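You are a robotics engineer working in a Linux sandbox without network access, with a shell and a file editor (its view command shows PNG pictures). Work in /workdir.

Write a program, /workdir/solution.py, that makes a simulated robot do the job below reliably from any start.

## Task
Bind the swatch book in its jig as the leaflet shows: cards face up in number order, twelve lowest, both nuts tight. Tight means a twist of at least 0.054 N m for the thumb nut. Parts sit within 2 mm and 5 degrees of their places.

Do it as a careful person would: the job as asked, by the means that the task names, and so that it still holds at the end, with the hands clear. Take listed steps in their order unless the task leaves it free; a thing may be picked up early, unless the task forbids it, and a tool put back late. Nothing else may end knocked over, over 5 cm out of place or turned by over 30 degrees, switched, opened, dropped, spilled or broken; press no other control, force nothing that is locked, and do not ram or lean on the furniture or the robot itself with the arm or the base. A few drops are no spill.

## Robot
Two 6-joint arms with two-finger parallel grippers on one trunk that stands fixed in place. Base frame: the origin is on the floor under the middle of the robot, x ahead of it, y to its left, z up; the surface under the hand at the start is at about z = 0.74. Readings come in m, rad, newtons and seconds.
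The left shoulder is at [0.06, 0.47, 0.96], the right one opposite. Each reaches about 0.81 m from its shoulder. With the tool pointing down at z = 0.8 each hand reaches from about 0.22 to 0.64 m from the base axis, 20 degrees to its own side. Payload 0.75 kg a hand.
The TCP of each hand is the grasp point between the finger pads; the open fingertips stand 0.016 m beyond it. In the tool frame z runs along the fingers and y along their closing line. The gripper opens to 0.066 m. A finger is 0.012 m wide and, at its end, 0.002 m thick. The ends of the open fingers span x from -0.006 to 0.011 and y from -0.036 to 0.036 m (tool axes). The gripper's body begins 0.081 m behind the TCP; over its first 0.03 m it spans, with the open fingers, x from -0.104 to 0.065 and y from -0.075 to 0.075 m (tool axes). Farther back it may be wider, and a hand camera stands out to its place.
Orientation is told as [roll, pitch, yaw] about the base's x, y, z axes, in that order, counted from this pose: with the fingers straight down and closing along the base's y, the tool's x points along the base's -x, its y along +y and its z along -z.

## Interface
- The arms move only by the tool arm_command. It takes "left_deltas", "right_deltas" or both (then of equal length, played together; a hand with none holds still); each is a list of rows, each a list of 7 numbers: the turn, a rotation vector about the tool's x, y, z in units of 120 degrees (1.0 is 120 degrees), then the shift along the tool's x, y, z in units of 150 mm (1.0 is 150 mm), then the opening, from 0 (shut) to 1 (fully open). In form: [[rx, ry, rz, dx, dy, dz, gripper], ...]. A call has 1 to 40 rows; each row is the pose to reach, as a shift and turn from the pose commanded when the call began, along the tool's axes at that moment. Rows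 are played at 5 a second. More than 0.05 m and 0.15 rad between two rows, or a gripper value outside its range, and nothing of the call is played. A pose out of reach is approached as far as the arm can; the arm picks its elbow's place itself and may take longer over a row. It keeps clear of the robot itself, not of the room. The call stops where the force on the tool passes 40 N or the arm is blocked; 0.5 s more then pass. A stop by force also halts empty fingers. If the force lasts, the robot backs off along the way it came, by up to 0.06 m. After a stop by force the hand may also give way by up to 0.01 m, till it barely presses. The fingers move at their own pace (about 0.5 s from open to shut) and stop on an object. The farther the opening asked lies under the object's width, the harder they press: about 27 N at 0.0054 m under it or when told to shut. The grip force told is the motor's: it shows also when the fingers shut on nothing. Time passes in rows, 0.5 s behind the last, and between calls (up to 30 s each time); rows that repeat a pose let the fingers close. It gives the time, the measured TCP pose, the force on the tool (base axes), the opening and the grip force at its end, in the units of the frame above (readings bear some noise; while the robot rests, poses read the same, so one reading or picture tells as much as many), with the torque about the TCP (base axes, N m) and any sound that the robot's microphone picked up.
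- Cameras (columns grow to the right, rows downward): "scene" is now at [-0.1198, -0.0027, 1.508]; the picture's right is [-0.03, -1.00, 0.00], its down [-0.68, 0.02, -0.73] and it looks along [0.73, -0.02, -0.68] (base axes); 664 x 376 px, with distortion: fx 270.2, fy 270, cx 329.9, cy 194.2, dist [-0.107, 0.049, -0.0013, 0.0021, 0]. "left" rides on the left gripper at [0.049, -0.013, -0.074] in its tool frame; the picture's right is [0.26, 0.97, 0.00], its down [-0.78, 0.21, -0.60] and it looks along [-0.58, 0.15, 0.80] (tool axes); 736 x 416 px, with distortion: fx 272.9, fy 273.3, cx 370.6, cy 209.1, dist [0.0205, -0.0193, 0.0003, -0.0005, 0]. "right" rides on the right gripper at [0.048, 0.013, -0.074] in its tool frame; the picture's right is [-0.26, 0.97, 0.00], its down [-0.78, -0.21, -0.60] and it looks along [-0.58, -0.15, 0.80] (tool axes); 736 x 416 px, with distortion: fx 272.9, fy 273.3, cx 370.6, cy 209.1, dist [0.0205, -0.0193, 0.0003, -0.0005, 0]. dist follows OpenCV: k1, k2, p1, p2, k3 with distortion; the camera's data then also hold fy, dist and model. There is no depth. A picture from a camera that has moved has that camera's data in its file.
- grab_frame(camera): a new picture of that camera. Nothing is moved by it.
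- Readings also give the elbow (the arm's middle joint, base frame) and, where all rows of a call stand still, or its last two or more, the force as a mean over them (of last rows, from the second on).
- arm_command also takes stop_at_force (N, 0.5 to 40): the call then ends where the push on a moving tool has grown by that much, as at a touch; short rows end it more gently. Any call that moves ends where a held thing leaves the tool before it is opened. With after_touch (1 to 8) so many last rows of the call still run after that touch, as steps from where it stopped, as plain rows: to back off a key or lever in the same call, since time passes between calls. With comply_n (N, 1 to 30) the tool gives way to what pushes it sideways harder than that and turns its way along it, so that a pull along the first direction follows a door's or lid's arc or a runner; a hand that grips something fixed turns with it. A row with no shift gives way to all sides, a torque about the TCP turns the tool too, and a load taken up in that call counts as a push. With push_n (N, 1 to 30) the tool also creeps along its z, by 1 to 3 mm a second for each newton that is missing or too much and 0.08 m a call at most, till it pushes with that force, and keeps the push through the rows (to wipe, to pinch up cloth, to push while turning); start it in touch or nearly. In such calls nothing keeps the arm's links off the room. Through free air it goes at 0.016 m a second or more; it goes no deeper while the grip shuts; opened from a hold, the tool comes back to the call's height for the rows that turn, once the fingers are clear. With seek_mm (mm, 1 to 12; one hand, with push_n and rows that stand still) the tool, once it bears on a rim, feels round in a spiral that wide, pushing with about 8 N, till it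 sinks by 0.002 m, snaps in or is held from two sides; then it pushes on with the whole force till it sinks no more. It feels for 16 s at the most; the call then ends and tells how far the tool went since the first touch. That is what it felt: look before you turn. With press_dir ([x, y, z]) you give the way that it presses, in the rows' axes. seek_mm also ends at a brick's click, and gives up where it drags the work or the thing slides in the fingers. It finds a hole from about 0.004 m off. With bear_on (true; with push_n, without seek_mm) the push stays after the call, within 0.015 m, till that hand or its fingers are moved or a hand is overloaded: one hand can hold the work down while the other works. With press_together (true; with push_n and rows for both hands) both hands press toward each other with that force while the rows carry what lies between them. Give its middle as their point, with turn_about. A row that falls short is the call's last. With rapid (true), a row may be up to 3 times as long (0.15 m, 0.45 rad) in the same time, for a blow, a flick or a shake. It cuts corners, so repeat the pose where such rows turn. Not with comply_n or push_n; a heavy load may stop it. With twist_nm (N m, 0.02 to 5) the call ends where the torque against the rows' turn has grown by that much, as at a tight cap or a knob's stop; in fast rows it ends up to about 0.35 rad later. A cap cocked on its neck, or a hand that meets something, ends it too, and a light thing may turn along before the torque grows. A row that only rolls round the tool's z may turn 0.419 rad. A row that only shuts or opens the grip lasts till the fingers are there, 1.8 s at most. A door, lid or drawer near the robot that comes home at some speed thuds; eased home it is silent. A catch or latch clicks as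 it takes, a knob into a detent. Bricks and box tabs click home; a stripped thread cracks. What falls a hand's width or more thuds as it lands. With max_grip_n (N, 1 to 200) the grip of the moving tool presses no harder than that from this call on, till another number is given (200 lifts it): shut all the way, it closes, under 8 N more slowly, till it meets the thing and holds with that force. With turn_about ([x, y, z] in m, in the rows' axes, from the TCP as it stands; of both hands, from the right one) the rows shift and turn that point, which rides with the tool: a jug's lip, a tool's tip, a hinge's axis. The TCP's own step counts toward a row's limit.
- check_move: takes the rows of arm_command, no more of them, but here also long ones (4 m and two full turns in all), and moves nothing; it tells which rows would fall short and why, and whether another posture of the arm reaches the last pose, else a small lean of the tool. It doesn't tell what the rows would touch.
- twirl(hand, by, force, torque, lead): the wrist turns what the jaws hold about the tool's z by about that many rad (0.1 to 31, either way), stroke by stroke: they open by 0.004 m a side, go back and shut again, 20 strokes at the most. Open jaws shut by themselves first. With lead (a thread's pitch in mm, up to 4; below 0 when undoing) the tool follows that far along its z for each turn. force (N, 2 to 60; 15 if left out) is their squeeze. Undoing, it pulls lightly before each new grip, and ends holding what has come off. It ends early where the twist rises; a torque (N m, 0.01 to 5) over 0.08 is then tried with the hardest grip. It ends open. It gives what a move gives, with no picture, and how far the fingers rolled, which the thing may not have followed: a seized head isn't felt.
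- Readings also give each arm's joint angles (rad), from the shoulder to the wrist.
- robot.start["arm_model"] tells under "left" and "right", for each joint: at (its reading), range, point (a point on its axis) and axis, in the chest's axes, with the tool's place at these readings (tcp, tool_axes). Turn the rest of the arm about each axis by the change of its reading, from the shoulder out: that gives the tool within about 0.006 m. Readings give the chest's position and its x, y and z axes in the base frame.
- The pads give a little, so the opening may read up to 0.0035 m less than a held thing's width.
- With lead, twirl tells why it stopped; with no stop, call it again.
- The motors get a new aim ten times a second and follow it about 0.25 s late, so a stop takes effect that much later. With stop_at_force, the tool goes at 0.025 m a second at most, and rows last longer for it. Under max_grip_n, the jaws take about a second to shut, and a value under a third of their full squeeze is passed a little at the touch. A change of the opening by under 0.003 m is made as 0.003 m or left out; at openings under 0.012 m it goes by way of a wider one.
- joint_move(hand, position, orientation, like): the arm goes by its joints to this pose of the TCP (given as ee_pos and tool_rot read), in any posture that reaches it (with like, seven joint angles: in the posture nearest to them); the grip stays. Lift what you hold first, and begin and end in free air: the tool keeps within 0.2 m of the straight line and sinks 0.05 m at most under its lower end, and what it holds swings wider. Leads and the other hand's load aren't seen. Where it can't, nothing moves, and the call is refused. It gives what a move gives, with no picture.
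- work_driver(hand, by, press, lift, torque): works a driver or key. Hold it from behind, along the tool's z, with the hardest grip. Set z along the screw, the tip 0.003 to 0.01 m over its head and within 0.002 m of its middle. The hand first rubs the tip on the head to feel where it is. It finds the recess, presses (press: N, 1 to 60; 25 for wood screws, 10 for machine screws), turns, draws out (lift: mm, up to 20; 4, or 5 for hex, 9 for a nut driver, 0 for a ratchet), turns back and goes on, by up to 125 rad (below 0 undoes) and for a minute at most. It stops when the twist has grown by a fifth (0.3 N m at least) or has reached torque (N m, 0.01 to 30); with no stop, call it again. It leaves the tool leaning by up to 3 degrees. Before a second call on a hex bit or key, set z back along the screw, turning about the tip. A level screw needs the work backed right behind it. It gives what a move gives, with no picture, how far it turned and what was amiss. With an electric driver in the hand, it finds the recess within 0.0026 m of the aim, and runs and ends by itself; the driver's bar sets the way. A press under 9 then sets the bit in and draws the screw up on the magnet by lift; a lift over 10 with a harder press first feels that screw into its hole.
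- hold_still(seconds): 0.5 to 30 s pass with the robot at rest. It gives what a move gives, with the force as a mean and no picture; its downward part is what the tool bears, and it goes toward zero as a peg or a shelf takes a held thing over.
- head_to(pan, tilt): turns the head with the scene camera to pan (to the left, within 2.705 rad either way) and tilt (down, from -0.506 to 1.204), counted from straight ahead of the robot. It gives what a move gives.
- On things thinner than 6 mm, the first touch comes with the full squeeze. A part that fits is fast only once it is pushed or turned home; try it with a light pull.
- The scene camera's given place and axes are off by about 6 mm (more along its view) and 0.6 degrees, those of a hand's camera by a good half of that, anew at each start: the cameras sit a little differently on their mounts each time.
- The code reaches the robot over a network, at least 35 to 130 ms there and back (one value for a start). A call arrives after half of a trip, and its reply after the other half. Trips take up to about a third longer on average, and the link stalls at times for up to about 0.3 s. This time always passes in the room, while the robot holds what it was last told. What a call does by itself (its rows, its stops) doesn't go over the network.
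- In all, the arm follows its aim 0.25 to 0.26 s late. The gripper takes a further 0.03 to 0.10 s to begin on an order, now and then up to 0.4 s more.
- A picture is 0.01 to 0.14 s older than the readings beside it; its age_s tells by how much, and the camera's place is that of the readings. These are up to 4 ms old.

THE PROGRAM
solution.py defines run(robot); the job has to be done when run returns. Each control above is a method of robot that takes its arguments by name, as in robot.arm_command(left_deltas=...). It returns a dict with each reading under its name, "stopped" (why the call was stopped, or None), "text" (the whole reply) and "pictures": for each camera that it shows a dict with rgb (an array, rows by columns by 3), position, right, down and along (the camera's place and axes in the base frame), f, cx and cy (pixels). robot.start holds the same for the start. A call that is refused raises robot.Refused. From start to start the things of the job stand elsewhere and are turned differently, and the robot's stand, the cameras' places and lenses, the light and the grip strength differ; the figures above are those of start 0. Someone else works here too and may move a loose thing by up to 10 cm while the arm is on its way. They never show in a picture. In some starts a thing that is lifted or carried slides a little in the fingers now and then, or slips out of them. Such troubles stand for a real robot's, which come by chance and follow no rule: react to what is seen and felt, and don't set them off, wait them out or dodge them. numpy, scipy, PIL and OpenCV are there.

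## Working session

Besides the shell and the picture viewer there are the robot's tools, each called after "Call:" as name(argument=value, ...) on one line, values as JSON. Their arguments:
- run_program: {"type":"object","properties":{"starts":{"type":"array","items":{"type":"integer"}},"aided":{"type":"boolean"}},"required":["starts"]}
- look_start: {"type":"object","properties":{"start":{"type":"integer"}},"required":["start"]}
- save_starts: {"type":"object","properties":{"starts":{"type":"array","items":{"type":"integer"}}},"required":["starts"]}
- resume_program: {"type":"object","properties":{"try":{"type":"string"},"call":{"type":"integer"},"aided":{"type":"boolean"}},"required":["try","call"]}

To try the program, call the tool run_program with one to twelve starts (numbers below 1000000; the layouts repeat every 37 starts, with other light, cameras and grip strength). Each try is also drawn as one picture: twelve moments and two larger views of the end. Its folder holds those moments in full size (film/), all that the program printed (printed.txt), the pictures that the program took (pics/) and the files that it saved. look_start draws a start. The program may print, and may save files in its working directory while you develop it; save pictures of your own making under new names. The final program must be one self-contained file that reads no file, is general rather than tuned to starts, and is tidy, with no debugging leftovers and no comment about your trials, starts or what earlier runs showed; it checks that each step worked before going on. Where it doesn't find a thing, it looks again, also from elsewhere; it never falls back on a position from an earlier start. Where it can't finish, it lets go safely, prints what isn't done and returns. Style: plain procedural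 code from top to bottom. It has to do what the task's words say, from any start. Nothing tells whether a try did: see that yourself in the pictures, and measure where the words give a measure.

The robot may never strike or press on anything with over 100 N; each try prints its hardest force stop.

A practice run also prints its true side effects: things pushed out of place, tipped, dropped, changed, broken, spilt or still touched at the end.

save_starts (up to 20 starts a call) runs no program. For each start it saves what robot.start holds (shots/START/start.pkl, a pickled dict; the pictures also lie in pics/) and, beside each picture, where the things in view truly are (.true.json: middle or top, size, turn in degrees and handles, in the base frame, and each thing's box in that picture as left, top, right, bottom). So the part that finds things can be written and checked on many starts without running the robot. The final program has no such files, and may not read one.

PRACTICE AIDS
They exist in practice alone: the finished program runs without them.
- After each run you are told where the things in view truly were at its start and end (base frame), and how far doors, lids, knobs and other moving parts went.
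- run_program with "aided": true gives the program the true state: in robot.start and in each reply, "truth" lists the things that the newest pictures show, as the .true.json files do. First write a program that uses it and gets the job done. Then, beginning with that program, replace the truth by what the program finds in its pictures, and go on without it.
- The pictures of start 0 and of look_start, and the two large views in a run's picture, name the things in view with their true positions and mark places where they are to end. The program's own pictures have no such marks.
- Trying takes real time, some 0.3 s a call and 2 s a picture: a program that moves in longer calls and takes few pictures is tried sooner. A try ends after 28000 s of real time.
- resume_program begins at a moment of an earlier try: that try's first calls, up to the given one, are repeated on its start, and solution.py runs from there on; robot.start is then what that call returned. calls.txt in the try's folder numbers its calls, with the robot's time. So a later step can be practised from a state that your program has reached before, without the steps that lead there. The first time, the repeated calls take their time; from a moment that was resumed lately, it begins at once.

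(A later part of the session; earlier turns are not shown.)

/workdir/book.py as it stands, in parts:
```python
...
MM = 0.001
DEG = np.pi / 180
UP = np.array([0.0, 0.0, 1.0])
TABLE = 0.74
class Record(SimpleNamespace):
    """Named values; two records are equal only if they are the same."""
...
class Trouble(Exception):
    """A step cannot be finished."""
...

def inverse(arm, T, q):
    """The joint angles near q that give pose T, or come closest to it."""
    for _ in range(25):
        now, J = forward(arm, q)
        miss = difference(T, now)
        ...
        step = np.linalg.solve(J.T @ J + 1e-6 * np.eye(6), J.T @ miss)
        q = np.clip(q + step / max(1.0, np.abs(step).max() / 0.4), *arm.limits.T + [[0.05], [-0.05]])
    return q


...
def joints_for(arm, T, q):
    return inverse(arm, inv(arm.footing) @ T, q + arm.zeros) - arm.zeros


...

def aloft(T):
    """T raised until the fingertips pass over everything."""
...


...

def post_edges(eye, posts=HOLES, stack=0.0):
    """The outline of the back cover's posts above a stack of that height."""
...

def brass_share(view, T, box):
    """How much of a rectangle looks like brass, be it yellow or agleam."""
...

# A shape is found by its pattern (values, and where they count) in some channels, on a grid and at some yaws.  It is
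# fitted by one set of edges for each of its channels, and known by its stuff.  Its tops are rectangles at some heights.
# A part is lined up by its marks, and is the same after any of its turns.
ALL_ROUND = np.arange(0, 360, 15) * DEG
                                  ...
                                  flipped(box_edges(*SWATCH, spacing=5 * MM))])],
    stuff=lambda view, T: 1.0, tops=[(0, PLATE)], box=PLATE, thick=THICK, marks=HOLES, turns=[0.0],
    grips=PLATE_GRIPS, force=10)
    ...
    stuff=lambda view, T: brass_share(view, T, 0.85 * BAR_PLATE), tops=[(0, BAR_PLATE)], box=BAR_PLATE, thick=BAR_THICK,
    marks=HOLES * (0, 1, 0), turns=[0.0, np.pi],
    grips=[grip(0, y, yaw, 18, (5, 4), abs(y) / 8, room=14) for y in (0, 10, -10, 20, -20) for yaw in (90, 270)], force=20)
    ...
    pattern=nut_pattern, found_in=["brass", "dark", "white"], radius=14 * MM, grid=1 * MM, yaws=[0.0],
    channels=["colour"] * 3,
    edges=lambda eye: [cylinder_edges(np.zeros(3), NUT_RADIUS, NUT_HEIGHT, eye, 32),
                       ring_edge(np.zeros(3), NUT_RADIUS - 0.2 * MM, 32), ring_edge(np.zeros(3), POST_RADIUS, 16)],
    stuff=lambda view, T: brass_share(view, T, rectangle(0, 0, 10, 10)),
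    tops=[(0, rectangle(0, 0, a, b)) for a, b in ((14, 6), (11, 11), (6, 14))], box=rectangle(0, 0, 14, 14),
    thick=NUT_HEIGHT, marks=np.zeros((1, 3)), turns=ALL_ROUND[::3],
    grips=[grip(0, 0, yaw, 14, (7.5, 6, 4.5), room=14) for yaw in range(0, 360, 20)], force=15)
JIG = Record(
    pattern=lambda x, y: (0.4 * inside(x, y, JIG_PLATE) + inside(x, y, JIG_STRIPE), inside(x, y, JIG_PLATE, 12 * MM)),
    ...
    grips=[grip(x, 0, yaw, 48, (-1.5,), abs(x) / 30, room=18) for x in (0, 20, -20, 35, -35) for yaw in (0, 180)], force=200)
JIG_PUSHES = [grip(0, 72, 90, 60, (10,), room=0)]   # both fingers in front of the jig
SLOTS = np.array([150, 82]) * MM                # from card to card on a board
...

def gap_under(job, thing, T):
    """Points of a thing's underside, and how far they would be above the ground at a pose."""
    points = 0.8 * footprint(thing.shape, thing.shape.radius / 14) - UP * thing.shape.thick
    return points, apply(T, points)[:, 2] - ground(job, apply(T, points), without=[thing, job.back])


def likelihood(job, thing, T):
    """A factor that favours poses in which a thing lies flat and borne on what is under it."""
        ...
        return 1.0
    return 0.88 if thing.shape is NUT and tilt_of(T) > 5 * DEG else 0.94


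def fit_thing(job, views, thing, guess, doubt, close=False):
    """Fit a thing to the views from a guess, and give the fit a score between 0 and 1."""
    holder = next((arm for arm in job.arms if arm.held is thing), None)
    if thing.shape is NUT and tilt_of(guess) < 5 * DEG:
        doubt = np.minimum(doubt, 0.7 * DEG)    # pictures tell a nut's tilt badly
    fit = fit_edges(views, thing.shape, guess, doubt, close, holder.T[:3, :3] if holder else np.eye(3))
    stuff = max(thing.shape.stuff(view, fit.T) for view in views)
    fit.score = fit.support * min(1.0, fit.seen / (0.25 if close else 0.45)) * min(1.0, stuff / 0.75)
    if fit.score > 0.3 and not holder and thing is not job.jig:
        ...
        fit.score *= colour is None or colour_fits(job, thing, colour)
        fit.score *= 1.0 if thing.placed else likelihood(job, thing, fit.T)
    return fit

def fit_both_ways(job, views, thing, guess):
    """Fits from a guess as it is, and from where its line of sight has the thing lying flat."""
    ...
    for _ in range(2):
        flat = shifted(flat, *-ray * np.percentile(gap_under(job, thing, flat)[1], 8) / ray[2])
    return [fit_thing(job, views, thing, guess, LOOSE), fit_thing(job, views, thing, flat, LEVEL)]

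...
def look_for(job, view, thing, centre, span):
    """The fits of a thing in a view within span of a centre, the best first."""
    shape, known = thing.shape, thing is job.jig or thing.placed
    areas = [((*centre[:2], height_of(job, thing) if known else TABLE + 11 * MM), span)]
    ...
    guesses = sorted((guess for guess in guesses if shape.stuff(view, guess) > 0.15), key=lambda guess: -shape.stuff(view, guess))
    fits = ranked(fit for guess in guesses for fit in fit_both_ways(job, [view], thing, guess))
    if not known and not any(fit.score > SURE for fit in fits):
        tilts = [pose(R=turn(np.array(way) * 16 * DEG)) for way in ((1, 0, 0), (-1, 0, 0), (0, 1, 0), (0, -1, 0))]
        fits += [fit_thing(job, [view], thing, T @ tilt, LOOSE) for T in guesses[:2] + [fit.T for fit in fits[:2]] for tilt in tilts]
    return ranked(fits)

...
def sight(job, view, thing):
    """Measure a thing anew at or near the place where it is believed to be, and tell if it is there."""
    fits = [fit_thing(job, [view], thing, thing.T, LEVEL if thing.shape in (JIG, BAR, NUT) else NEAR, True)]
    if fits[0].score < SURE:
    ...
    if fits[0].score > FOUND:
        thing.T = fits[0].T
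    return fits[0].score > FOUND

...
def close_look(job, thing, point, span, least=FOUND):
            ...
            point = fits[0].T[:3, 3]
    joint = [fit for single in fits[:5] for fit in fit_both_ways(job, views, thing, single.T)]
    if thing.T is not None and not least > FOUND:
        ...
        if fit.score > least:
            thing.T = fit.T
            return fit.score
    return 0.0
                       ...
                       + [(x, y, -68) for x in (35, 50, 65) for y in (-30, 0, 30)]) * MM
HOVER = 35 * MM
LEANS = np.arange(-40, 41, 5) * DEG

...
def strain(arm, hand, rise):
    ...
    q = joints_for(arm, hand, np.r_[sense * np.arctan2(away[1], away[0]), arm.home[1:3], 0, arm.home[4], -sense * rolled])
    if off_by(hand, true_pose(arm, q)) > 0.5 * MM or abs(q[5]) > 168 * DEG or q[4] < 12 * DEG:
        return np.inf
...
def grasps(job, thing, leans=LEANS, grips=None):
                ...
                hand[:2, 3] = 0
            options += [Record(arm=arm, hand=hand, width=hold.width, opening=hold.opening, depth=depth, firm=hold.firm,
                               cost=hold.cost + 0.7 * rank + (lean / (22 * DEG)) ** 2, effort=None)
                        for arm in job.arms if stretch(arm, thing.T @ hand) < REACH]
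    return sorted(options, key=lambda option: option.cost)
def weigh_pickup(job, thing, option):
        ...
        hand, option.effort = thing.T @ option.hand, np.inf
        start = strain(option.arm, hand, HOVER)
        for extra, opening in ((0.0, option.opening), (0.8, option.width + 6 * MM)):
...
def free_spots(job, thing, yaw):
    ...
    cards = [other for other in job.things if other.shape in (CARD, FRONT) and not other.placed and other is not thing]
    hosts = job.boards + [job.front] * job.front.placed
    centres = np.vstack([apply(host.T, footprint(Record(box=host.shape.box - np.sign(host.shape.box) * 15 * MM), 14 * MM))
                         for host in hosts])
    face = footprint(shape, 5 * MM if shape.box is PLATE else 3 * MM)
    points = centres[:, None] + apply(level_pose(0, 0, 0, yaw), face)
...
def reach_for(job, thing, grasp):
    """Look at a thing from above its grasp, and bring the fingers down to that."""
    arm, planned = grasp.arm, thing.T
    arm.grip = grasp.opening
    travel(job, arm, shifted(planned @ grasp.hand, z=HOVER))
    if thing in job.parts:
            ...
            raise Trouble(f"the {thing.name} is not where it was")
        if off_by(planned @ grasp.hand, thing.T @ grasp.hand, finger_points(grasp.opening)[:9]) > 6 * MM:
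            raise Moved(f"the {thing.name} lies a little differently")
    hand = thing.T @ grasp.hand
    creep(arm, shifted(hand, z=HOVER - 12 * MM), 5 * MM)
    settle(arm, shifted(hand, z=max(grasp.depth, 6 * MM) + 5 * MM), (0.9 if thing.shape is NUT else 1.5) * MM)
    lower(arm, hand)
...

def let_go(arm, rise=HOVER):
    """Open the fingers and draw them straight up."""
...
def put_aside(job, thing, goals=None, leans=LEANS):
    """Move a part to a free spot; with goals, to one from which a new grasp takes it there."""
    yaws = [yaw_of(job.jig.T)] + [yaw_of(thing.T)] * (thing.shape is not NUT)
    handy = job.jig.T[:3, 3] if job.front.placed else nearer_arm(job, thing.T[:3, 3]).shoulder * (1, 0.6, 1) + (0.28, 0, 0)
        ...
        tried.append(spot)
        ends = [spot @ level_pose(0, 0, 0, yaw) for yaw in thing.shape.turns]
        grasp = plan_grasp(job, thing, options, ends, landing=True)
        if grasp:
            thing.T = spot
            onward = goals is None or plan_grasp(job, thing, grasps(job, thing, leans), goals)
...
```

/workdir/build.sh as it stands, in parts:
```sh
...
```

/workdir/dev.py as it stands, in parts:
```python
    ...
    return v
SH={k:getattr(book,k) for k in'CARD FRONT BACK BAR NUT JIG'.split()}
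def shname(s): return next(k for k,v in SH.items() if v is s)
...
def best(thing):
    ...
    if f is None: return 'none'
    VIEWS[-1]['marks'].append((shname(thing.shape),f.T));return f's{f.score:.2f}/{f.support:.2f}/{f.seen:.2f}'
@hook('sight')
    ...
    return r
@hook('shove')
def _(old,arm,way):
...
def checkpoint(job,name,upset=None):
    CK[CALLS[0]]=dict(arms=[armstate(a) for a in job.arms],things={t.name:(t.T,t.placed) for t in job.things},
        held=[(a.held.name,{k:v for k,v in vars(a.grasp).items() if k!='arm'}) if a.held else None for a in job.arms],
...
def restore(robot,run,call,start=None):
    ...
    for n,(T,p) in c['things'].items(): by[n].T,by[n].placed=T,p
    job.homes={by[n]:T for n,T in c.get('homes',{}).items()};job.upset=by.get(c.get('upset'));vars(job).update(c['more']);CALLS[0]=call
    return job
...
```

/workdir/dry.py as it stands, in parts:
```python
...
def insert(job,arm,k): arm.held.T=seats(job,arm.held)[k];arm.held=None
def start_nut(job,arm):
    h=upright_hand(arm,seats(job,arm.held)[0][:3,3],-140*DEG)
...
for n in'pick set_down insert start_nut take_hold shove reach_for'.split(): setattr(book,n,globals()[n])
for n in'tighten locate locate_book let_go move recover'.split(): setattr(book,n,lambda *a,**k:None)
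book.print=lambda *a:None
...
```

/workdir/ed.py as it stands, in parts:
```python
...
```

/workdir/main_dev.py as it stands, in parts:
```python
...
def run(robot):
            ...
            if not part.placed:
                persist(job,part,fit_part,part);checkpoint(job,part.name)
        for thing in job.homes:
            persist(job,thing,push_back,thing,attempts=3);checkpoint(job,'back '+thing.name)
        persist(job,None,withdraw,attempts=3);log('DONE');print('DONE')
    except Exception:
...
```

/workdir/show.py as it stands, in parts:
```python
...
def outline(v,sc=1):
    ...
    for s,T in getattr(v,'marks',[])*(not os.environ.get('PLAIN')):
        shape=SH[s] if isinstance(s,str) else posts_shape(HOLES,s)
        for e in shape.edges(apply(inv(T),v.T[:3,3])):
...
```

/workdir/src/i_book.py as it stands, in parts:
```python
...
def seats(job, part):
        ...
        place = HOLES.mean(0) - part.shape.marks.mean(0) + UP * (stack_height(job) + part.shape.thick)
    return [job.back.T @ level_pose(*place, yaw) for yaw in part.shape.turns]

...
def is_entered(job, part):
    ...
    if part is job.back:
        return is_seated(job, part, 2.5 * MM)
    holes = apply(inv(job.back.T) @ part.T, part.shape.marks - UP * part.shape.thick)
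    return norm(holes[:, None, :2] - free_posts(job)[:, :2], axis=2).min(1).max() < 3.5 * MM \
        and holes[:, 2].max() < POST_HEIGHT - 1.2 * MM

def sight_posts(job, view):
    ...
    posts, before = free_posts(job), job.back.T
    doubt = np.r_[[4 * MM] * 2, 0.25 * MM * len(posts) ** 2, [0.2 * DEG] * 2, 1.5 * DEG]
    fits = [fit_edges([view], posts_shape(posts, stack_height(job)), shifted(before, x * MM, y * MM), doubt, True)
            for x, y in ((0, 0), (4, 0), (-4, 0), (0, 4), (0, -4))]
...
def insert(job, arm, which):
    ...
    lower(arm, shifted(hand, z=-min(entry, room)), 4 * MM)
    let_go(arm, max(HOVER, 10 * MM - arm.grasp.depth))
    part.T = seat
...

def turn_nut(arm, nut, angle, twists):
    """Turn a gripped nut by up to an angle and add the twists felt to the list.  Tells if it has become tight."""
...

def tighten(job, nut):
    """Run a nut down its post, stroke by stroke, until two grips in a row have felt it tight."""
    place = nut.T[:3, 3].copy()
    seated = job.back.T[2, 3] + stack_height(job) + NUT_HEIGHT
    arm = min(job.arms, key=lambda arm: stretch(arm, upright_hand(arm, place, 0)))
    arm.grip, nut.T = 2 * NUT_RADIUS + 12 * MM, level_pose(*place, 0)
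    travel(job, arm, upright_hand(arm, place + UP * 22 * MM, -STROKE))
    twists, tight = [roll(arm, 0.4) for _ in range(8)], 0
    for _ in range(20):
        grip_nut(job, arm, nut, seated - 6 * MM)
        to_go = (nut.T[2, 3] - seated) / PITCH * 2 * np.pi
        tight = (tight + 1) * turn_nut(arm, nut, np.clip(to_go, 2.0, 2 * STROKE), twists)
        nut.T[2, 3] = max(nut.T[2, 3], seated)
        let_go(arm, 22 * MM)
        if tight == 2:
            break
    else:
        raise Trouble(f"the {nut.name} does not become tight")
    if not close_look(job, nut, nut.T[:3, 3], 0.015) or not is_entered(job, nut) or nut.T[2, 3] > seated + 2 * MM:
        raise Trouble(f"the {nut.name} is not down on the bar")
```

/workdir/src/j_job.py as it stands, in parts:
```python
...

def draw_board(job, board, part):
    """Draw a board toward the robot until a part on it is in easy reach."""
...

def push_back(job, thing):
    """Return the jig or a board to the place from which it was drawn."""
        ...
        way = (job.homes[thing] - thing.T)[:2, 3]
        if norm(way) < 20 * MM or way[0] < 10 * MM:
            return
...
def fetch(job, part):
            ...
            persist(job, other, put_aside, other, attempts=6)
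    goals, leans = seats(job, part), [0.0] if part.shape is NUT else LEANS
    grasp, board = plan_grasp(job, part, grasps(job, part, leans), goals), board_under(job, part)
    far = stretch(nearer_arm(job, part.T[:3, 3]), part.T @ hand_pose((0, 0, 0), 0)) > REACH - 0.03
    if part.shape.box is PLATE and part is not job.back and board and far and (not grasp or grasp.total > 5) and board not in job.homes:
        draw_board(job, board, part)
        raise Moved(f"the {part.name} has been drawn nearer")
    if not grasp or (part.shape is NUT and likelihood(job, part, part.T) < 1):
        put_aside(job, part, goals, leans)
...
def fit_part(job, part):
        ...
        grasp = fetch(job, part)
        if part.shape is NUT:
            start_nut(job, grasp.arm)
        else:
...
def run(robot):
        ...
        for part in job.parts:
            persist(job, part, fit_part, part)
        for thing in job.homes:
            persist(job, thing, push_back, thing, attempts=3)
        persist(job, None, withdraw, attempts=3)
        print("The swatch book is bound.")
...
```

```bash
cd /workdir; cp -r src src_v2; cat > /tmp/e1.py <<'E'
from ed import sub
# ---- arm
sub('b','''def inverse(arm, T, q):
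    """The joint angles near q that give pose T, or come closest to it."""
    for _ in range(25):
        now, J = forward(arm, q)''','''def inverse(arm, T, q, zeros=0.0):
    """The joint angles near q that give pose T, or come closest to it."""
    for _ in range(25):
        now, J = forward(arm, q + zeros)''')
sub('b','[[0.05], [-0.05]]','[[0.012], [-0.012]]')
sub('b','return inverse(arm, inv(arm.footing) @ T, q + arm.zeros) - arm.zeros','return inverse(arm, inv(arm.footing) @ T, q, arm.zeros)')
sub('b','''def aloft(T):''','''def roll_back(arm, angle):
    """Roll the empty hand to an angle.  That shakes the other joints to where they truly rest, which teaches their bias."""
    q = arm.q
    move(arm, arm.T)
    roll(arm, angle - wrist_roll(arm))
    arm.bias[:5] = np.clip(arm.bias - 0.8 * (arm.q - q), -1.5 * DEG, 1.5 * DEG)[:5]


def aloft(T):''')
# ---- shapes
sub('d','''def post_edges(eye, posts=HOLES, stack=0.0):''','''def nut_edges(eye):
    return [cylinder_edges(np.zeros(3), NUT_RADIUS, NUT_HEIGHT, eye, 32), ring_edge(np.zeros(3), NUT_RADIUS - 0.2 * MM, 32),
            ring_edge(np.zeros(3), POST_RADIUS, 16)]


def lying_nut_edges(eye):
    side = np.copysign(1.0, eye[0])
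    end = pose((side * NUT_HEIGHT / 2, 0, -NUT_RADIUS), turn((0, side * np.pi / 2, 0)))
    return [np.hstack([apply(end, edges[:, :3]), edges[:, 3:] @ end[:3, :3].T]) for edges in nut_edges(apply(inv(end), eye))]


def post_edges(eye, posts=HOLES, stack=0.0):''')
sub('d','''def brass_share(''','''def barred_posts_shape(posts, stack):
    """The bar on the posts, in the back cover's frame.  Brass hardly shows on brass, so its holes stand for them."""
    def rims(eye):
        rings = [(post, ring_edge(post + UP * stack, HOLE_RADIUS, 40)) for post in posts]
        return np.vstack([ring[unit(ring[:, :2] - post[:2]) @ unit((eye - post)[:2]) > -0.35] for post, ring in rings])

    outline = box_edges(*BAR_PLATE + HOLES[0, 0] * np.array([1, 1, 0, 0]), z=stack)
    return Record(channels=["colour", "dark"], edges=lambda eye: [outline, rims(eye)])


def brass_share(''')
sub('d','''    channels=["colour"] * 3,
    edges=lambda eye: [cylinder_edges(np.zeros(3), NUT_RADIUS, NUT_HEIGHT, eye, 32),
                       ring_edge(np.zeros(3), NUT_RADIUS - 0.2 * MM, 32), ring_edge(np.zeros(3), POST_RADIUS, 16)],
    stuff=''','''    channels=["colour"] * 3, edges=nut_edges, stuff=''')
sub('d','turns=[0.0]','turns=turns(0)',0)
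sub('d','turns=[0.0, np.pi]','turns=turns(0, 180)')
sub('d','turns=ALL_ROUND[::3]','turns=turns(*range(0, 360, 45))')
sub('d','''# A shape is found by''','''def turns(*yaws, pitches=(0,), depth=0.0):
    """Turns by some yaws and pitches about a point at a depth under a part's face."""
    return [level_pose(0, 0, -depth, yaw * DEG) @ pose(R=turn((0, pitch * DEG, 0))) @ pose(UP * depth)
            for yaw in yaws for pitch in pitches]


# A shape is found by''')
sub('d','''# A part is lined up by its marks, and is the same after any of its turns.''','''# A part is lined up by its marks, and may be put down after any of its turns.''')
sub('d','''JIG = Record(''','''LYING_NUT = Record(                             # it is put down so steeply that it tips onto its face
    radius=14 * MM, channels=["colour"] * 3, edges=lying_nut_edges, tops=[(0, rectangle(0, 0, 10, 12))],
    stuff=lambda view, T: brass_share(view, T, rectangle(0, 0, 7, 7)), box=rectangle(0, 0, 10, 14), thick=2 * NUT_RADIUS,
    turns=turns(*range(0, 360, 45), pitches=(65, -65), depth=NUT_RADIUS),
    grips=[grip(0, 0, yaw, 14, (12.5,), room=14) for yaw in (0, 180)] + [grip(0, 0, yaw, 10, (10,), 3) for yaw in (90, 270)],
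    force=15)
JIG = Record(''')
sub('d','''JIG_PUSHES =''','''BOOK_GRIPS = [grip(25, 0, yaw, 56, (42,)) for yaw in (0, 180)]      # on the front cover, down to the back cover
JIG_PUSHES =''')
# ---- find
sub('f','''def gap_under(job, thing, T):''','''def gap_under(job, thing, shape, T):''')
sub('f','points = 0.8 * footprint(thing.shape, thing.shape.radius / 14) - UP * thing.shape.thick','points = 0.8 * footprint(shape, shape.radius / 14) - UP * shape.thick')
sub('f','def likelihood(job, thing, T):','def likelihood(job, thing, shape, T):')
sub('f','''gap_under(job, thing, T)
    if T[2, 3] < TABLE - 8 * MM or (thing.shape is NUT and is_taken(job, thing, T[:3, 3])):
        return 0.0
    if np.median(gap) < -2.5 * MM:
        return 0.8
''','''gap_under(job, thing, shape, T)
    if T[2, 3] < TABLE - 8 * MM or (thing in job.nuts and is_taken(job, thing, T[:3, 3])):
        return 0.0
    if np.median(gap) < -2.5 * MM or (thing in job.nuts and is_on_picture(job, T[:3, 3])):
        return 0.8
''')
sub('f','return 0.88 if thing.shape is NUT and tilt_of(T)','return 0.88 if thing in job.nuts and tilt_of(T)')
sub('f','''def gap_under(''','''def is_on_picture(job, place):
    """The flowers on the front cover can pass for a nut."""
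    return job.front.T is not None and inside(*apply(inv(job.front.T), place)[:2], COVER_PICTURE, 3 * MM)


def gap_under(''')
sub('f','''def fit_thing(job, views, thing, guess, doubt, close=False):
    """Fit a thing to the views from a guess, and give the fit a score between 0 and 1."""
    holder = next((arm for arm in job.arms if arm.held is thing), None)
    if thing.shape is NUT and''','''def fit_thing(job, views, thing, guess, doubt, close=False, shape=None):
    """Fit a thing to the views from a guess, and give the fit a score between 0 and 1."""
    holder, shape = next((arm for arm in job.arms if arm.held is thing), None), shape or thing.shape
    if shape is NUT and''')
sub('f','''fit_edges(views, thing.shape, guess, doubt, close, holder.T[:3, :3] if holder else np.eye(3))
    stuff = max(thing.shape.stuff(view, fit.T) for view in views)
    fit.score = fit.support * min(1.0, fit.seen / (0.25 if close else 0.45)) * min(1.0, stuff / 0.75)''','''fit_edges(views, shape, guess, doubt, close, holder.T[:3, :3] if holder else np.eye(3))
    stuff, enough = max(shape.stuff(view, fit.T) for view in views), 0.15 if holder else 0.25 if close else 0.45
    fit.shape, fit.score = shape, fit.support * min(1.0, fit.seen / enough) * min(1.0, stuff / 0.75)''')
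sub('f','likelihood(job, thing, fit.T)','likelihood(job, thing, shape, fit.T)')
sub('f','def fit_both_ways(job, views, thing, guess):','def fit_both_ways(job, views, thing, shape, guess):')
sub('f','gap_under(job, thing, flat)','gap_under(job, thing, shape, flat)')
sub('f','return [fit_thing(job, views, thing, guess, LOOSE), fit_thing(job, views, thing, flat, LEVEL)]','return [fit_thing(job, views, thing, T, doubt, shape=shape) for T, doubt in ((guess, LOOSE), (flat, LEVEL))]')
sub('f','shape, known = thing.shape, thing is job.jig or thing.placed','shape, known = NUT if thing in job.nuts else thing.shape, thing is job.jig or thing.placed')
sub('f','fit_both_ways(job, [view], thing, guess))','fit_both_ways(job, [view], thing, shape, guess))')
sub('f','''        fits += [fit_thing(job, [view], thing, T @ tilt, LOOSE) for T in guesses[:2] + [fit.T for fit in fits[:2]] for tilt in tilts]
''','''        starts = guesses[:2] + [fit.T for fit in fits[:2]]
        fits += [fit_thing(job, [view], thing, T @ tilt, LOOSE, shape=shape) for T in starts for tilt in tilts]
        if shape is NUT and span < 0.05:
            fits += [fit for T in starts for yaw in ALL_ROUND[:12:2]
                     for fit in fit_both_ways(job, [view], thing, LYING_NUT, level_pose(*T[:3, 3], yaw))]
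''')
sub('f','LEVEL if thing.shape in (JIG, BAR, NUT) else NEAR','NEAR if thing.shape.box is PLATE else LEVEL')
sub('f','''        thing.T = fits[0].T
''','''        thing.T, thing.shape = fits[0].T, fits[0].shape
''')
sub('f','fit_both_ways(job, views, thing, single.T)','fit_both_ways(job, views, thing, single.shape, single.T)')
sub('f','''            thing.T = fit.T
            return fit.score''','''            thing.T, thing.shape = fit.T, fit.shape
            return fit.score''')
# ---- plan
sub('g','LEANS = np.arange(-40, 41, 5) * DEG','LEANS = np.arange(-45, 46, 5) * DEG')
sub('g','or abs(q[5]) > 168 * DEG or q[4] < 12 * DEG:','or q[1] > arm.limits[1, 1] - 1.5 * DEG or q[4] < 12 * DEG \\\n            or abs(q[5]) > 168 * DEG:')
sub('g','''depth=depth, firm=hold.firm,
''','''depth=depth, firm=hold.firm,
                               rise=max(depth, 6 * MM),
''')
sub('g','start = strain(option.arm, hand, HOVER)','start = strain(option.arm, hand, option.rise + HOVER)')
sub('g','HOVER = 35 * MM','HOVER = 30 * MM                                 # of the fingertips over a thing, for a last look')
sub('g','''    hosts = job.boards + [job.front] * job.front.placed
    centres = np.vstack([apply(host.T, footprint(Record(box=host.shape.box - np.sign(host.shape.box) * 15 * MM), 14 * MM))
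                         for host in hosts])
''','''    areas = [(board.T, board.shape.box - np.sign(board.shape.box) * 15 * MM) for board in job.boards]
    areas += [(job.front.T, rectangle(22, 0, 15, 0))] * job.front.placed
    centres = np.vstack([apply(T, footprint(Record(box=box), 14 * MM)) for T, box in areas])
''')
# ---- hand
sub('h','''    arm, planned = grasp.arm, thing.T
    arm.grip = grasp.opening
    travel(job, arm, shifted(planned @ grasp.hand, z=HOVER))''','''    arm, planned, shape = grasp.arm, thing.T, thing.shape
    arm.grip = grasp.opening
    travel(job, arm, shifted(planned @ grasp.hand, z=grasp.rise + HOVER))''')
sub('h','if off_by(planned @ grasp.hand, thing.T @ grasp.hand, finger_points(grasp.opening)[:9]) > 6 * MM:','if thing.shape is not shape or off_by(planned @ grasp.hand, thing.T @ grasp.hand, finger_points(grasp.opening)[:9]) > 6 * MM:')
sub('h','''    creep(arm, shifted(hand, z=HOVER - 12 * MM), 5 * MM)
    settle(arm, shifted(hand, z=max(grasp.depth, 6 * MM) + 5 * MM), (0.9 if thing.shape is NUT else 1.5) * MM)''','''    creep(arm, shifted(hand, z=grasp.rise + 17 * MM), 5 * MM)
    settle(arm, shifted(hand, z=grasp.rise + 5 * MM), (1.0 if thing in job.nuts or thing.placed else 1.5) * MM)''')
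sub('h','def let_go(arm, rise=HOVER):','def let_go(arm, rise=35 * MM):')
sub('h','''        ends = [spot @ level_pose(0, 0, 0, yaw) for yaw in thing.shape.turns]
        grasp = plan_grasp(job, thing, options, ends, landing=True)
        if grasp:
''','''        ends = [spot @ turned for turned in thing.shape.turns]
        grasp = plan_grasp(job, thing, options, ends, landing=True)
        if not grasp and not choice and thing.shape is LYING_NUT and (shift := plan_grasp(job, thing, options, [spot], True)):
            choice = shift, spot
        if grasp:
''')
sub('h','''yaws = [yaw_of(job.jig.T)] + [yaw_of(thing.T)] * (thing.shape is not NUT)''','''yaws = [yaw_of(thing.T)] if thing in job.nuts else [yaw_of(job.jig.T), yaw_of(thing.T)]''')
# ---- book
sub('i','''    if part.shape is NUT:
        place''','''    if part in job.nuts:
        place''')
sub('i','return [job.back.T @ level_pose(*place, yaw) for yaw in part.shape.turns]','return [job.back.T @ pose(place) @ turned for turned in part.shape.turns]')
sub('i','''        return is_seated(job, part, 2.5 * MM)
''','''        return is_seated(job, part, 2.5 * MM)
    if part.shape is LYING_NUT:
        return False
''')
sub('i','and holes[:, 2].max() < POST_HEIGHT - 1.2 * MM','and holes[:, 2].max() < POST_HEIGHT + (3 if part.shape is NUT else -1.2) * MM')
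sub('i','''    doubt = np.r_[[4 * MM] * 2, 0.25 * MM * len(posts) ** 2, [0.2 * DEG] * 2, 1.5 * DEG]
    fits = [fit_edges([view], posts_shape(posts, stack_height(job)), shifted(before, x * MM, y * MM), doubt, True)''','''    shape = (barred_posts_shape if job.bar.placed else posts_shape)(posts, stack_height(job))
    doubt = np.r_[[4 * MM] * 2, 1 * MM, [0.2 * DEG] * 2, 1.5 * DEG]
    fits = [fit_edges([view], shape, shifted(before, x * MM, y * MM), doubt, True)''')
sub('i','let_go(arm, max(HOVER, 10 * MM - arm.grasp.depth))','let_go(arm, max(35 * MM, 10 * MM - arm.grasp.depth))')
s=open('src/i_book.py').read()
a=s.index('def start_nut');b=s.index('def turn_nut');c=s.index('def tighten')
s=s[:a]+'''def comes_along(job, arm):
    """Pull lightly on the held nut, and tell by two pictures if the book follows it."""
    before, start, in_hand = fit_in_hand(job, arm), arm.T, arm.in_hand
    for _ in range(3):
        if arm.T[2, 3] < start[2, 3] + 2.5 * MM:
            creep(arm, shifted(start, z=3.5 * MM), 1.2 * MM, free=False)
    after = fit_in_hand(job, arm)
    face = footprint(Record(box=rectangle(40, 0, 56, 60)), 1 * MM) + UP * (stack_height(job) - BAR_THICK / 2)
    was, now = (project(view, apply(job.back.T, face[None])) for view in (before, after))
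    seen = unhidden(before, was) & unhidden(after, was) & unhidden(after, now)
    followed, stayed = (norm(sample(channel(after, "colour"), pixels) - sample(channel(before, "colour"), was), axis=2)[seen].sum()
                        for pixels in (was, now))
    return followed < stayed or arm.in_hand[2, 3] > in_hand[2, 3] + 2 * MM


def start_nut(job, arm):
    """Press the held nut onto its post with a short turn.  Until it holds there, try again a little to the sides."""
    nut = arm.held

    def on_tip(offset):
        middle = apply(seats(job, nut)[0], offset - UP * NUT_HEIGHT / 2)
        over_book = wrap(facing_yaw(arm, middle) - yaw_of(job.back.T) - np.pi)
        hand = upright_hand(arm, middle, np.clip(over_book - 0.4, -STROKE, STROKE - 0.8))
        held = apply(arm.in_hand, -UP * NUT_HEIGHT / 2)
        return shifted(hand, *middle - apply(hand, held)), held

    for offset in [np.zeros(3), *ring_edge(np.zeros(3), 1.2 * MM, 5)[::-1, :3], *ring_edge(np.zeros(3), 2.2 * MM, 6)[:, :3]]:
        take_aim(job, arm, on_tip(offset)[0])
        hand, held = on_tip(offset)
        if norm(held[:2]) > 3 * MM or tilt_of(arm.in_hand) > 6 * DEG:
            raise Trouble(f"the {nut.name} sits askew in the fingers")
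        line_up(arm, hand, held, 0.5 * MM)
        creep(arm, shifted(hand, z=-4 * MM), 1.2 * MM, free=False)
        move(arm, shifted(arm.T, z=-1.5 * MM))
        roll(arm, 0.8)
        pressed = arm.T
        if comes_along(job, arm):
            creep(arm, shifted(pressed, z=-1 * MM), 1.2 * MM, free=False)
            let_go(arm, 22 * MM)
            return
        creep(arm, shifted(arm.T, z=10 * MM), 5 * MM, free=False)
    raise Trouble(f"the {nut.name} does not take on its post")


def grip_nut(job, arm, nut, level):
    """Roll the open hand back about a nut on its post, and grip that with the fingertips at a level."""
    roll_back(arm, -STROKE)
    fit = fit_thing(job, [hand_view(arm)], nut, nut.T, LEVEL, True)
    if fit.score < 0.6 or norm(fit.T[:2, 3] - nut.T[:2, 3]) > 6 * MM:
        raise Trouble(f"the {nut.name} is not on its post")
    nut.T = level_pose(*fit.T[:3, 3], 0)
    hand = upright_hand(arm, np.r_[nut.T[:2, 3], level], -STROKE)
    if off_by(hand, arm.T, TIP * UP, (1, 1, 0.5)) > 0.8 * MM:
        settle(arm, hand, 0.7 * MM, TIP * UP, 8)
        move(arm, arm.T)
    set_grip(arm, 0)
    if not is_gripping(arm, 2 * NUT_RADIUS):
        raise Trouble(f"the fingers have missed the {nut.name}")


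'''+s[b:c]+'''def tighten(job, nut):
    """Run a nut down its post, stroke by stroke, until two grips in a row have felt it tight."""
    place = nut.T[:3, 3].copy()
    seated = job.back.T[2, 3] + stack_height(job) + NUT_HEIGHT
    arm = min(job.arms, key=lambda arm: stretch(arm, upright_hand(arm, place, 0)))
    arm.grip, nut.T = 2 * NUT_RADIUS + 12 * MM, level_pose(*place, 0)
    over = upright_hand(arm, place + UP * 15 * MM, 0)
    travel(job, arm, over)
    twists, tight = [roll(arm, 0.4) for _ in range(6)], 0
    for _ in range(20):
        grip_nut(job, arm, nut, max(nut.T[2, 3] - 7.5 * MM, seated - 6 * MM))
        to_go = (nut.T[2, 3] - seated) / PITCH * 2 * np.pi
        tight = (tight + 1) * turn_nut(arm, nut, np.clip(to_go + 6, 2.5, 2 * STROKE), twists)
        nut.T[:2, 3] = apply(arm.T, TIP * UP)[:2]
        set_grip(arm, 2 * NUT_RADIUS + 12 * MM)
        if tight == 2:
            break
    else:
        raise Trouble(f"the {nut.name} does not become tight")
    let_go(arm)
    if not close_look(job, nut, nut.T[:3, 3], 0.015) or not is_entered(job, nut) or nut.T[2, 3] > seated + 2 * MM:
        raise Trouble(f"the {nut.name} is not down on the bar")


# ---------------------------------------------------------------- squaring the book

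def pocket_offset(job):
    """The step from the front cover to the middle of the jig's pocket, in its own frame, as seen from two sides."""
    point, steps = job.front.T[:3, 3], []
    arm = nearer_arm(job, point)
    for swing in (-80 * DEG, 80 * DEG):
        travel(job, arm, view_pose(arm, point - UP * 0.03, facing_yaw(arm, point) + swing, 0.22))
        view = view_of(job, arm, job.front)
        if sight(job, view, job.front) and sight(job, view, job.jig):
            step = inv(job.front.T) @ job.jig.T
            steps.append((*(job.jig.T - job.front.T)[:2, 3] @ job.front.T[:2, :2], 0, yaw_of(step)))
    if not steps:
        raise Trouble("the book is not where it was")
    return level_pose(*np.mean(steps, 0))


def square_book(job, squeezes):
    """Squeeze the sheets flush at least so many times, and slide the book to the middle of the jig's pocket."""
    for count in range(3):
        offset = pocket_offset(job)
        if count >= squeezes and off_by(offset, np.eye(4), HOLES * (1, 0, 0) * [[1], [0]]) < 0.9 * MM:
            return
        grasp = plan_grasp(job, job.front, grasps(job, job.front, grips=BOOK_GRIPS), [job.front.T])
        if not grasp:
            raise Trouble("there is no way to take the book")
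        take_hold(job, job.front, grasp)
        settle(grasp.arm, job.front.T @ offset @ grasp.hand, 0.5 * MM, tries=5)
        move_along(book_of(job)[1:], job.front.T, job.front.T @ offset)
        let_go(grasp.arm, grasp.rise + 10 * MM)


'''
open('src/i_book.py','w').write(s)
# ---- job
s=open('src/j_job.py').read()
a=s.index('def draw_board');b=s.index('def push_back')
s=s[:a]+'''def best_shift(job, board, part):
    """How far a board should slide away from the robot, or toward it, for a sheet on it to be in easy reach."""
    load = {thing: thing.T for thing in with_load(job, board)}
    costs = {}
    for shift in np.arange(-7, 5) * 0.01:
        for thing, T in load.items():
            thing.T = shifted(T, x=shift)
        grasp = plan_grasp(job, part, grasps(job, part), seats(job, part))
        costs[shift] = (grasp.total if grasp else 99) + abs(shift) / 0.05 + 3 * (shift != 0)
    for thing, T in load.items():
        thing.T = T
    shift = min(costs, key=costs.get)
    return shift + 8 * MM * np.sign(shift)


def shift_board(job, board, part, shift):
    drag(job, board, (shift, 0))
    expected, others = part.T, [other for other in with_load(job, board) if other is not part]
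    locate(job, part)
    move_along(others, expected, part.T)


'''+s[b:]
open('src/j_job.py','w').write(s)
sub('j','if norm(way) < 20 * MM or way[0] < 10 * MM:','if abs(way[0]) < 20 * MM or (thing is job.jig and way[0] < 0):')
sub('j','''    goals, leans = seats(job, part), [0.0] if part.shape is NUT else LEANS
''','''    if part.shape is LYING_NUT:
        put_aside(job, part)
        raise Moved(f"the {part.name} has been stood up")
    goals, leans = seats(job, part), [0.0] if part.shape is NUT else LEANS
''')
sub('j','''    far = stretch(nearer_arm(job, part.T[:3, 3]), part.T @ hand_pose((0, 0, 0), 0)) > REACH - 0.03
    if part.shape.box is PLATE and part is not job.back and board and far and (not grasp or grasp.total > 5) and board not in job.homes:
        draw_board(job, board, part)
        raise Moved(f"the {part.name} has been drawn nearer")
    if not grasp or (part.shape is NUT and likelihood(job, part, part.T) < 1):''','''    if part.shape in (CARD, FRONT) and board and (not grasp or grasp.total > 5) and (shift := best_shift(job, board, part)):
        shift_board(job, board, part, shift)
        raise Moved(f"the {part.name} has been brought within reach")
    if not grasp or (part.shape is NUT and likelihood(job, part, NUT, part.T) < 0.9):''')
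sub('j','''            persist(job, part, fit_part, part)
''','''            persist(job, part, fit_part, part)
            if part in (job.bar, job.nuts[-1]):
                persist(job, job.jig, square_book, part is job.bar, attempts=3)
''')
E
python /tmp/e1.py && sh build.sh && python - <<'E'
from ed import sub
sub('/workdir/dry.py',"for n in'tighten locate","for n in'tighten square_book locate")
sub('/workdir/dev.py',"'CARD FRONT BACK BAR NUT JIG'","'CARD FRONT BACK BAR NUT LYING_NUT JIG'")
sub('/workdir/dev.py',"VIEWS[-1]['marks'].append((shname(thing.shape),f.T));return f's{f.score:.2f}/{f.support:.2f}/{f.seen:.2f}'","VIEWS[-1]['marks'].append((shname(f.shape),f.T));return f's{f.score:.2f}/{f.support:.2f}/{f.seen:.2f}'+' LYING'*(f.shape is LYING_NUT)")
sub('/workdir/dev.py',"things={t.name:(t.T,t.placed) for t in job.things},","things={t.name:(t.T,t.placed) for t in job.things},lying=[t.name for t in job.nuts if t.shape is LYING_NUT],")
sub('/workdir/dev.py',"    job.homes={by[n]","    for n in c.get('lying',[]): by[n].shape=LYING_NUT\n    job.homes={by[n]")
sub('/workdir/dev.py',"@hook('shove')","""@hook('roll_back')
def _(old,arm,a):
    T=arm.T;old(arm,a);log('rollback drift',(apply(arm.T,TIP*UP)-apply(T,TIP*UP))*1e3,'bias',arm.bias/DEG)
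@hook('comes_along')
def _(old,job,arm):
    T=arm.T;r=old(job,arm);log('PULL',r,(arm.T-T)[:3,3]*1e3);return r
@hook('pocket_offset')
def _(old,job):
    r=old(job);log('POCKET',r[:2,3]*1e3,f'{yaw_of(r)/DEG:.1f}');return r
@hook('shove')""")
sub('/workdir/main_dev.py',"""                persist(job,part,fit_part,part);checkpoint(job,part.name)
""","""                persist(job,part,fit_part,part);checkpoint(job,part.name)
            if part in (job.bar,job.nuts[-1]) and not(part is job.bar and job.nuts[0].placed):
                persist(job,job.jig,square_book,part is job.bar,attempts=3);checkpoint(job,'squared')
""")
sub('/workdir/show.py',"else posts_shape(HOLES,s)","else (posts_shape if s<.041 else barred_posts_shape)(HOLES,s)")
E
(python dry.py 10 12 14 17 19 > /tmp/d1.txt &  python dry.py 21 25 32 35 36 > /tmp/d2.txt; wait); cat /tmp/d1.txt /tmp/d2.txt | cut -c1-170
```

```text
10 20s >jigL(4)-95 ~bacR(4) bacR(3) 4L(3) >rigR-78 froR FAIL there is no way to take the spine bar
12 15s ~firR >jigR-125 FAIL there is no way to take the back cover
14 5s >jigR-125 bacR(7) >lefL-38 ~secR 4L(4) froR(4) spiR ~firR firR secR >>jigR129 >lefL38
17 8s bacR >lefL18 ~firR >lefL18 ~secR froR ~spiR(5) spiL ~firR firL ~secR secL >lefL-36
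19 6s bacR ~spiR >lefL28 froR spiR firR secR >lefL-28
21 14s >jigL(4)-95 FAIL there is no way to take the back cover
25 12s >jigL(4)-95 bacR(7) >lefL-58 ~spiR >rigR-78 froR spiR(7) ~firR(6) firL ~secR(7) secL >>jigL99 >lefL58 >rigR78
32 8s >jigR-155 bacR(7) 11L(4) ~spiR ~secR >lefL-78 >rigR-78 froR ~secR spiR firR ~secL secL >>jigR159 >lefL78 >rigR78
35 9s >jigR-155 ~bacR(5) bacR >lefL-58 >rigR-68 froR spiR FAIL there is no way to take the first nut
36 12s >jigL-80 ~secR ~bacR bacR(5) 2R(3) froR(4) FAIL there is no way to take the spine bar
```

```bash
cd /workdir; python - <<'E'
from ed import sub
sub('j','abs(shift) / 0.05 + 3 * (shift != 0)','abs(shift) / 0.02 + 2 * (shift != 0)')
E
sh build.sh; (python dry2.py 12 10 > /tmp/d1.txt & python dry2.py 21 36 > /tmp/d2.txt; wait); cat /tmp/d1.txt /tmp/d2.txt | cut -c1-300; python - <<'E'
import json
for s in (10,12,21,36,24,31,35):
  tr={}
  for c in('left','right','scene'): tr.update({t['name']:t for t in json.load(open(f'shots/{s}/pics/000_{c}.true.json'))['things']})
  print(s,[(n.split()[0],t['centre'],t['yaw'],t['tilt']) for n,t in tr.items() if 'swatch' not in n])
E
```

```text
12 back cover [ 742.  -407.     6.4] y20.0 t0.0 opts 1 reach 0 room 0 [] jig [410. -90.  18.] y90.0 t0.0 boards [[0.523, 0.214], [0.53, -0.344]]
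   near: []
10 spine bar [ 360. -247.    9.] y141.0 t0.0 opts 380 reach 215 room 0 [] jig [440.  10.  18.] y90.0 t0.0 boards [[0.507, 0.276], [0.45, -0.25]]
   near: []
21 back cover [ 738.   -303.     10.92] y39.0 t0.0 opts 0 reach 0 room 0 [] jig [440.  10.  18.] y90.0 t0.0 boards [[0.516, 0.314], [0.538, -0.282]]
   near: []
36 spine bar [618. -57.   7.] y-96.0 t0.0 opts 12 reach 0 room 0 [] jig [405.  60.  18.] y90.0 t0.0 boards [[0.488, 0.364], [0.47, -0.215]]
   near: []
10 [('binding', [0.535, 0.01, 0.757], -90.0, 0), ('back', [0.738, -0.319, 0.767], 70.0, 0), ('front', [0.652, -0.177, 0.755], -91.0, 0), ('spine', [0.36, -0.247, 0.747], -39.0, 12)]
12 [('binding', [0.535, -0.09, 0.757], -90.0, 0), ('back', [0.742, -0.407, 0.77], -160.0, 3), ('front', [0.654, -0.271, 0.755], -91.0, 0), ('spine', [0.428, 0.041, 0.742], 164.0, 0)]
21 [('binding', [0.535, 0.01, 0.757], -90.0, 0), ('back', [0.738, -0.303, 0.775], -141.0, 7), ('front', [0.663, -0.211, 0.755], -92.0, 0), ('spine', [0.465, -0.163, 0.757], -137.0, 20)]
36 [('binding', [0.485, 0.06, 0.757], -90.0, 0), ('back', [0.67, -0.249, 0.774], 14.0, 7), ('front', [0.593, -0.14, 0.755], -90.0, 0), ('spine', [0.618, -0.057, 0.745], 84.0, 23)]
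24 [('binding', [0.435, 0.01, 0.757], -90.0, 0), ('back', [0.575, -0.342, 0.777], 38.0, 6), ('front', [0.547, -0.189, 0.755], -92.0, 0), ('spine', [0.572, -0.093, 0.745], 167.0, 7)]
31 [('binding', [0.535, -0.04, 0.757], -90.0, 0), ('back', [0.722, -0.399, 0.77], 171.0, 3), ('front', [0.643, -0.255, 0.755], -94.0, 0), ('spine', [0.347, -0.303, 0.747], 146.0, 13)]
35 [('binding', [0.535, -0.04, 0.757], -90.0, 0), ('back', [0.73, -0.372, 0.767], -85.0, 0), ('front', [0.643, -0.24, 0.755], -90.0, 0), ('spine', [0.366, -0.466, 0.748], 163.0, 11)]
```

```bash
cd /workdir; python - <<'E'
import cv2,numpy as np
ims=[]
for s in (10,12,21,36):
    im=cv2.imread(f'shots/{s}/pics/000_scene.png')[110:260,290:530];im=cv2.resize(im,None,fx=3,fy=3,interpolation=cv2.INTER_CUBIC);cv2.putText(im,str(s),(5,25),0,.9,(255,0,255),2);ims.append(im)
cv2.imwrite('pics/m.png',np.vstack([np.hstack(ims[:2]),np.hstack(ims[2:])]))
E
```

```text
(no output)
```

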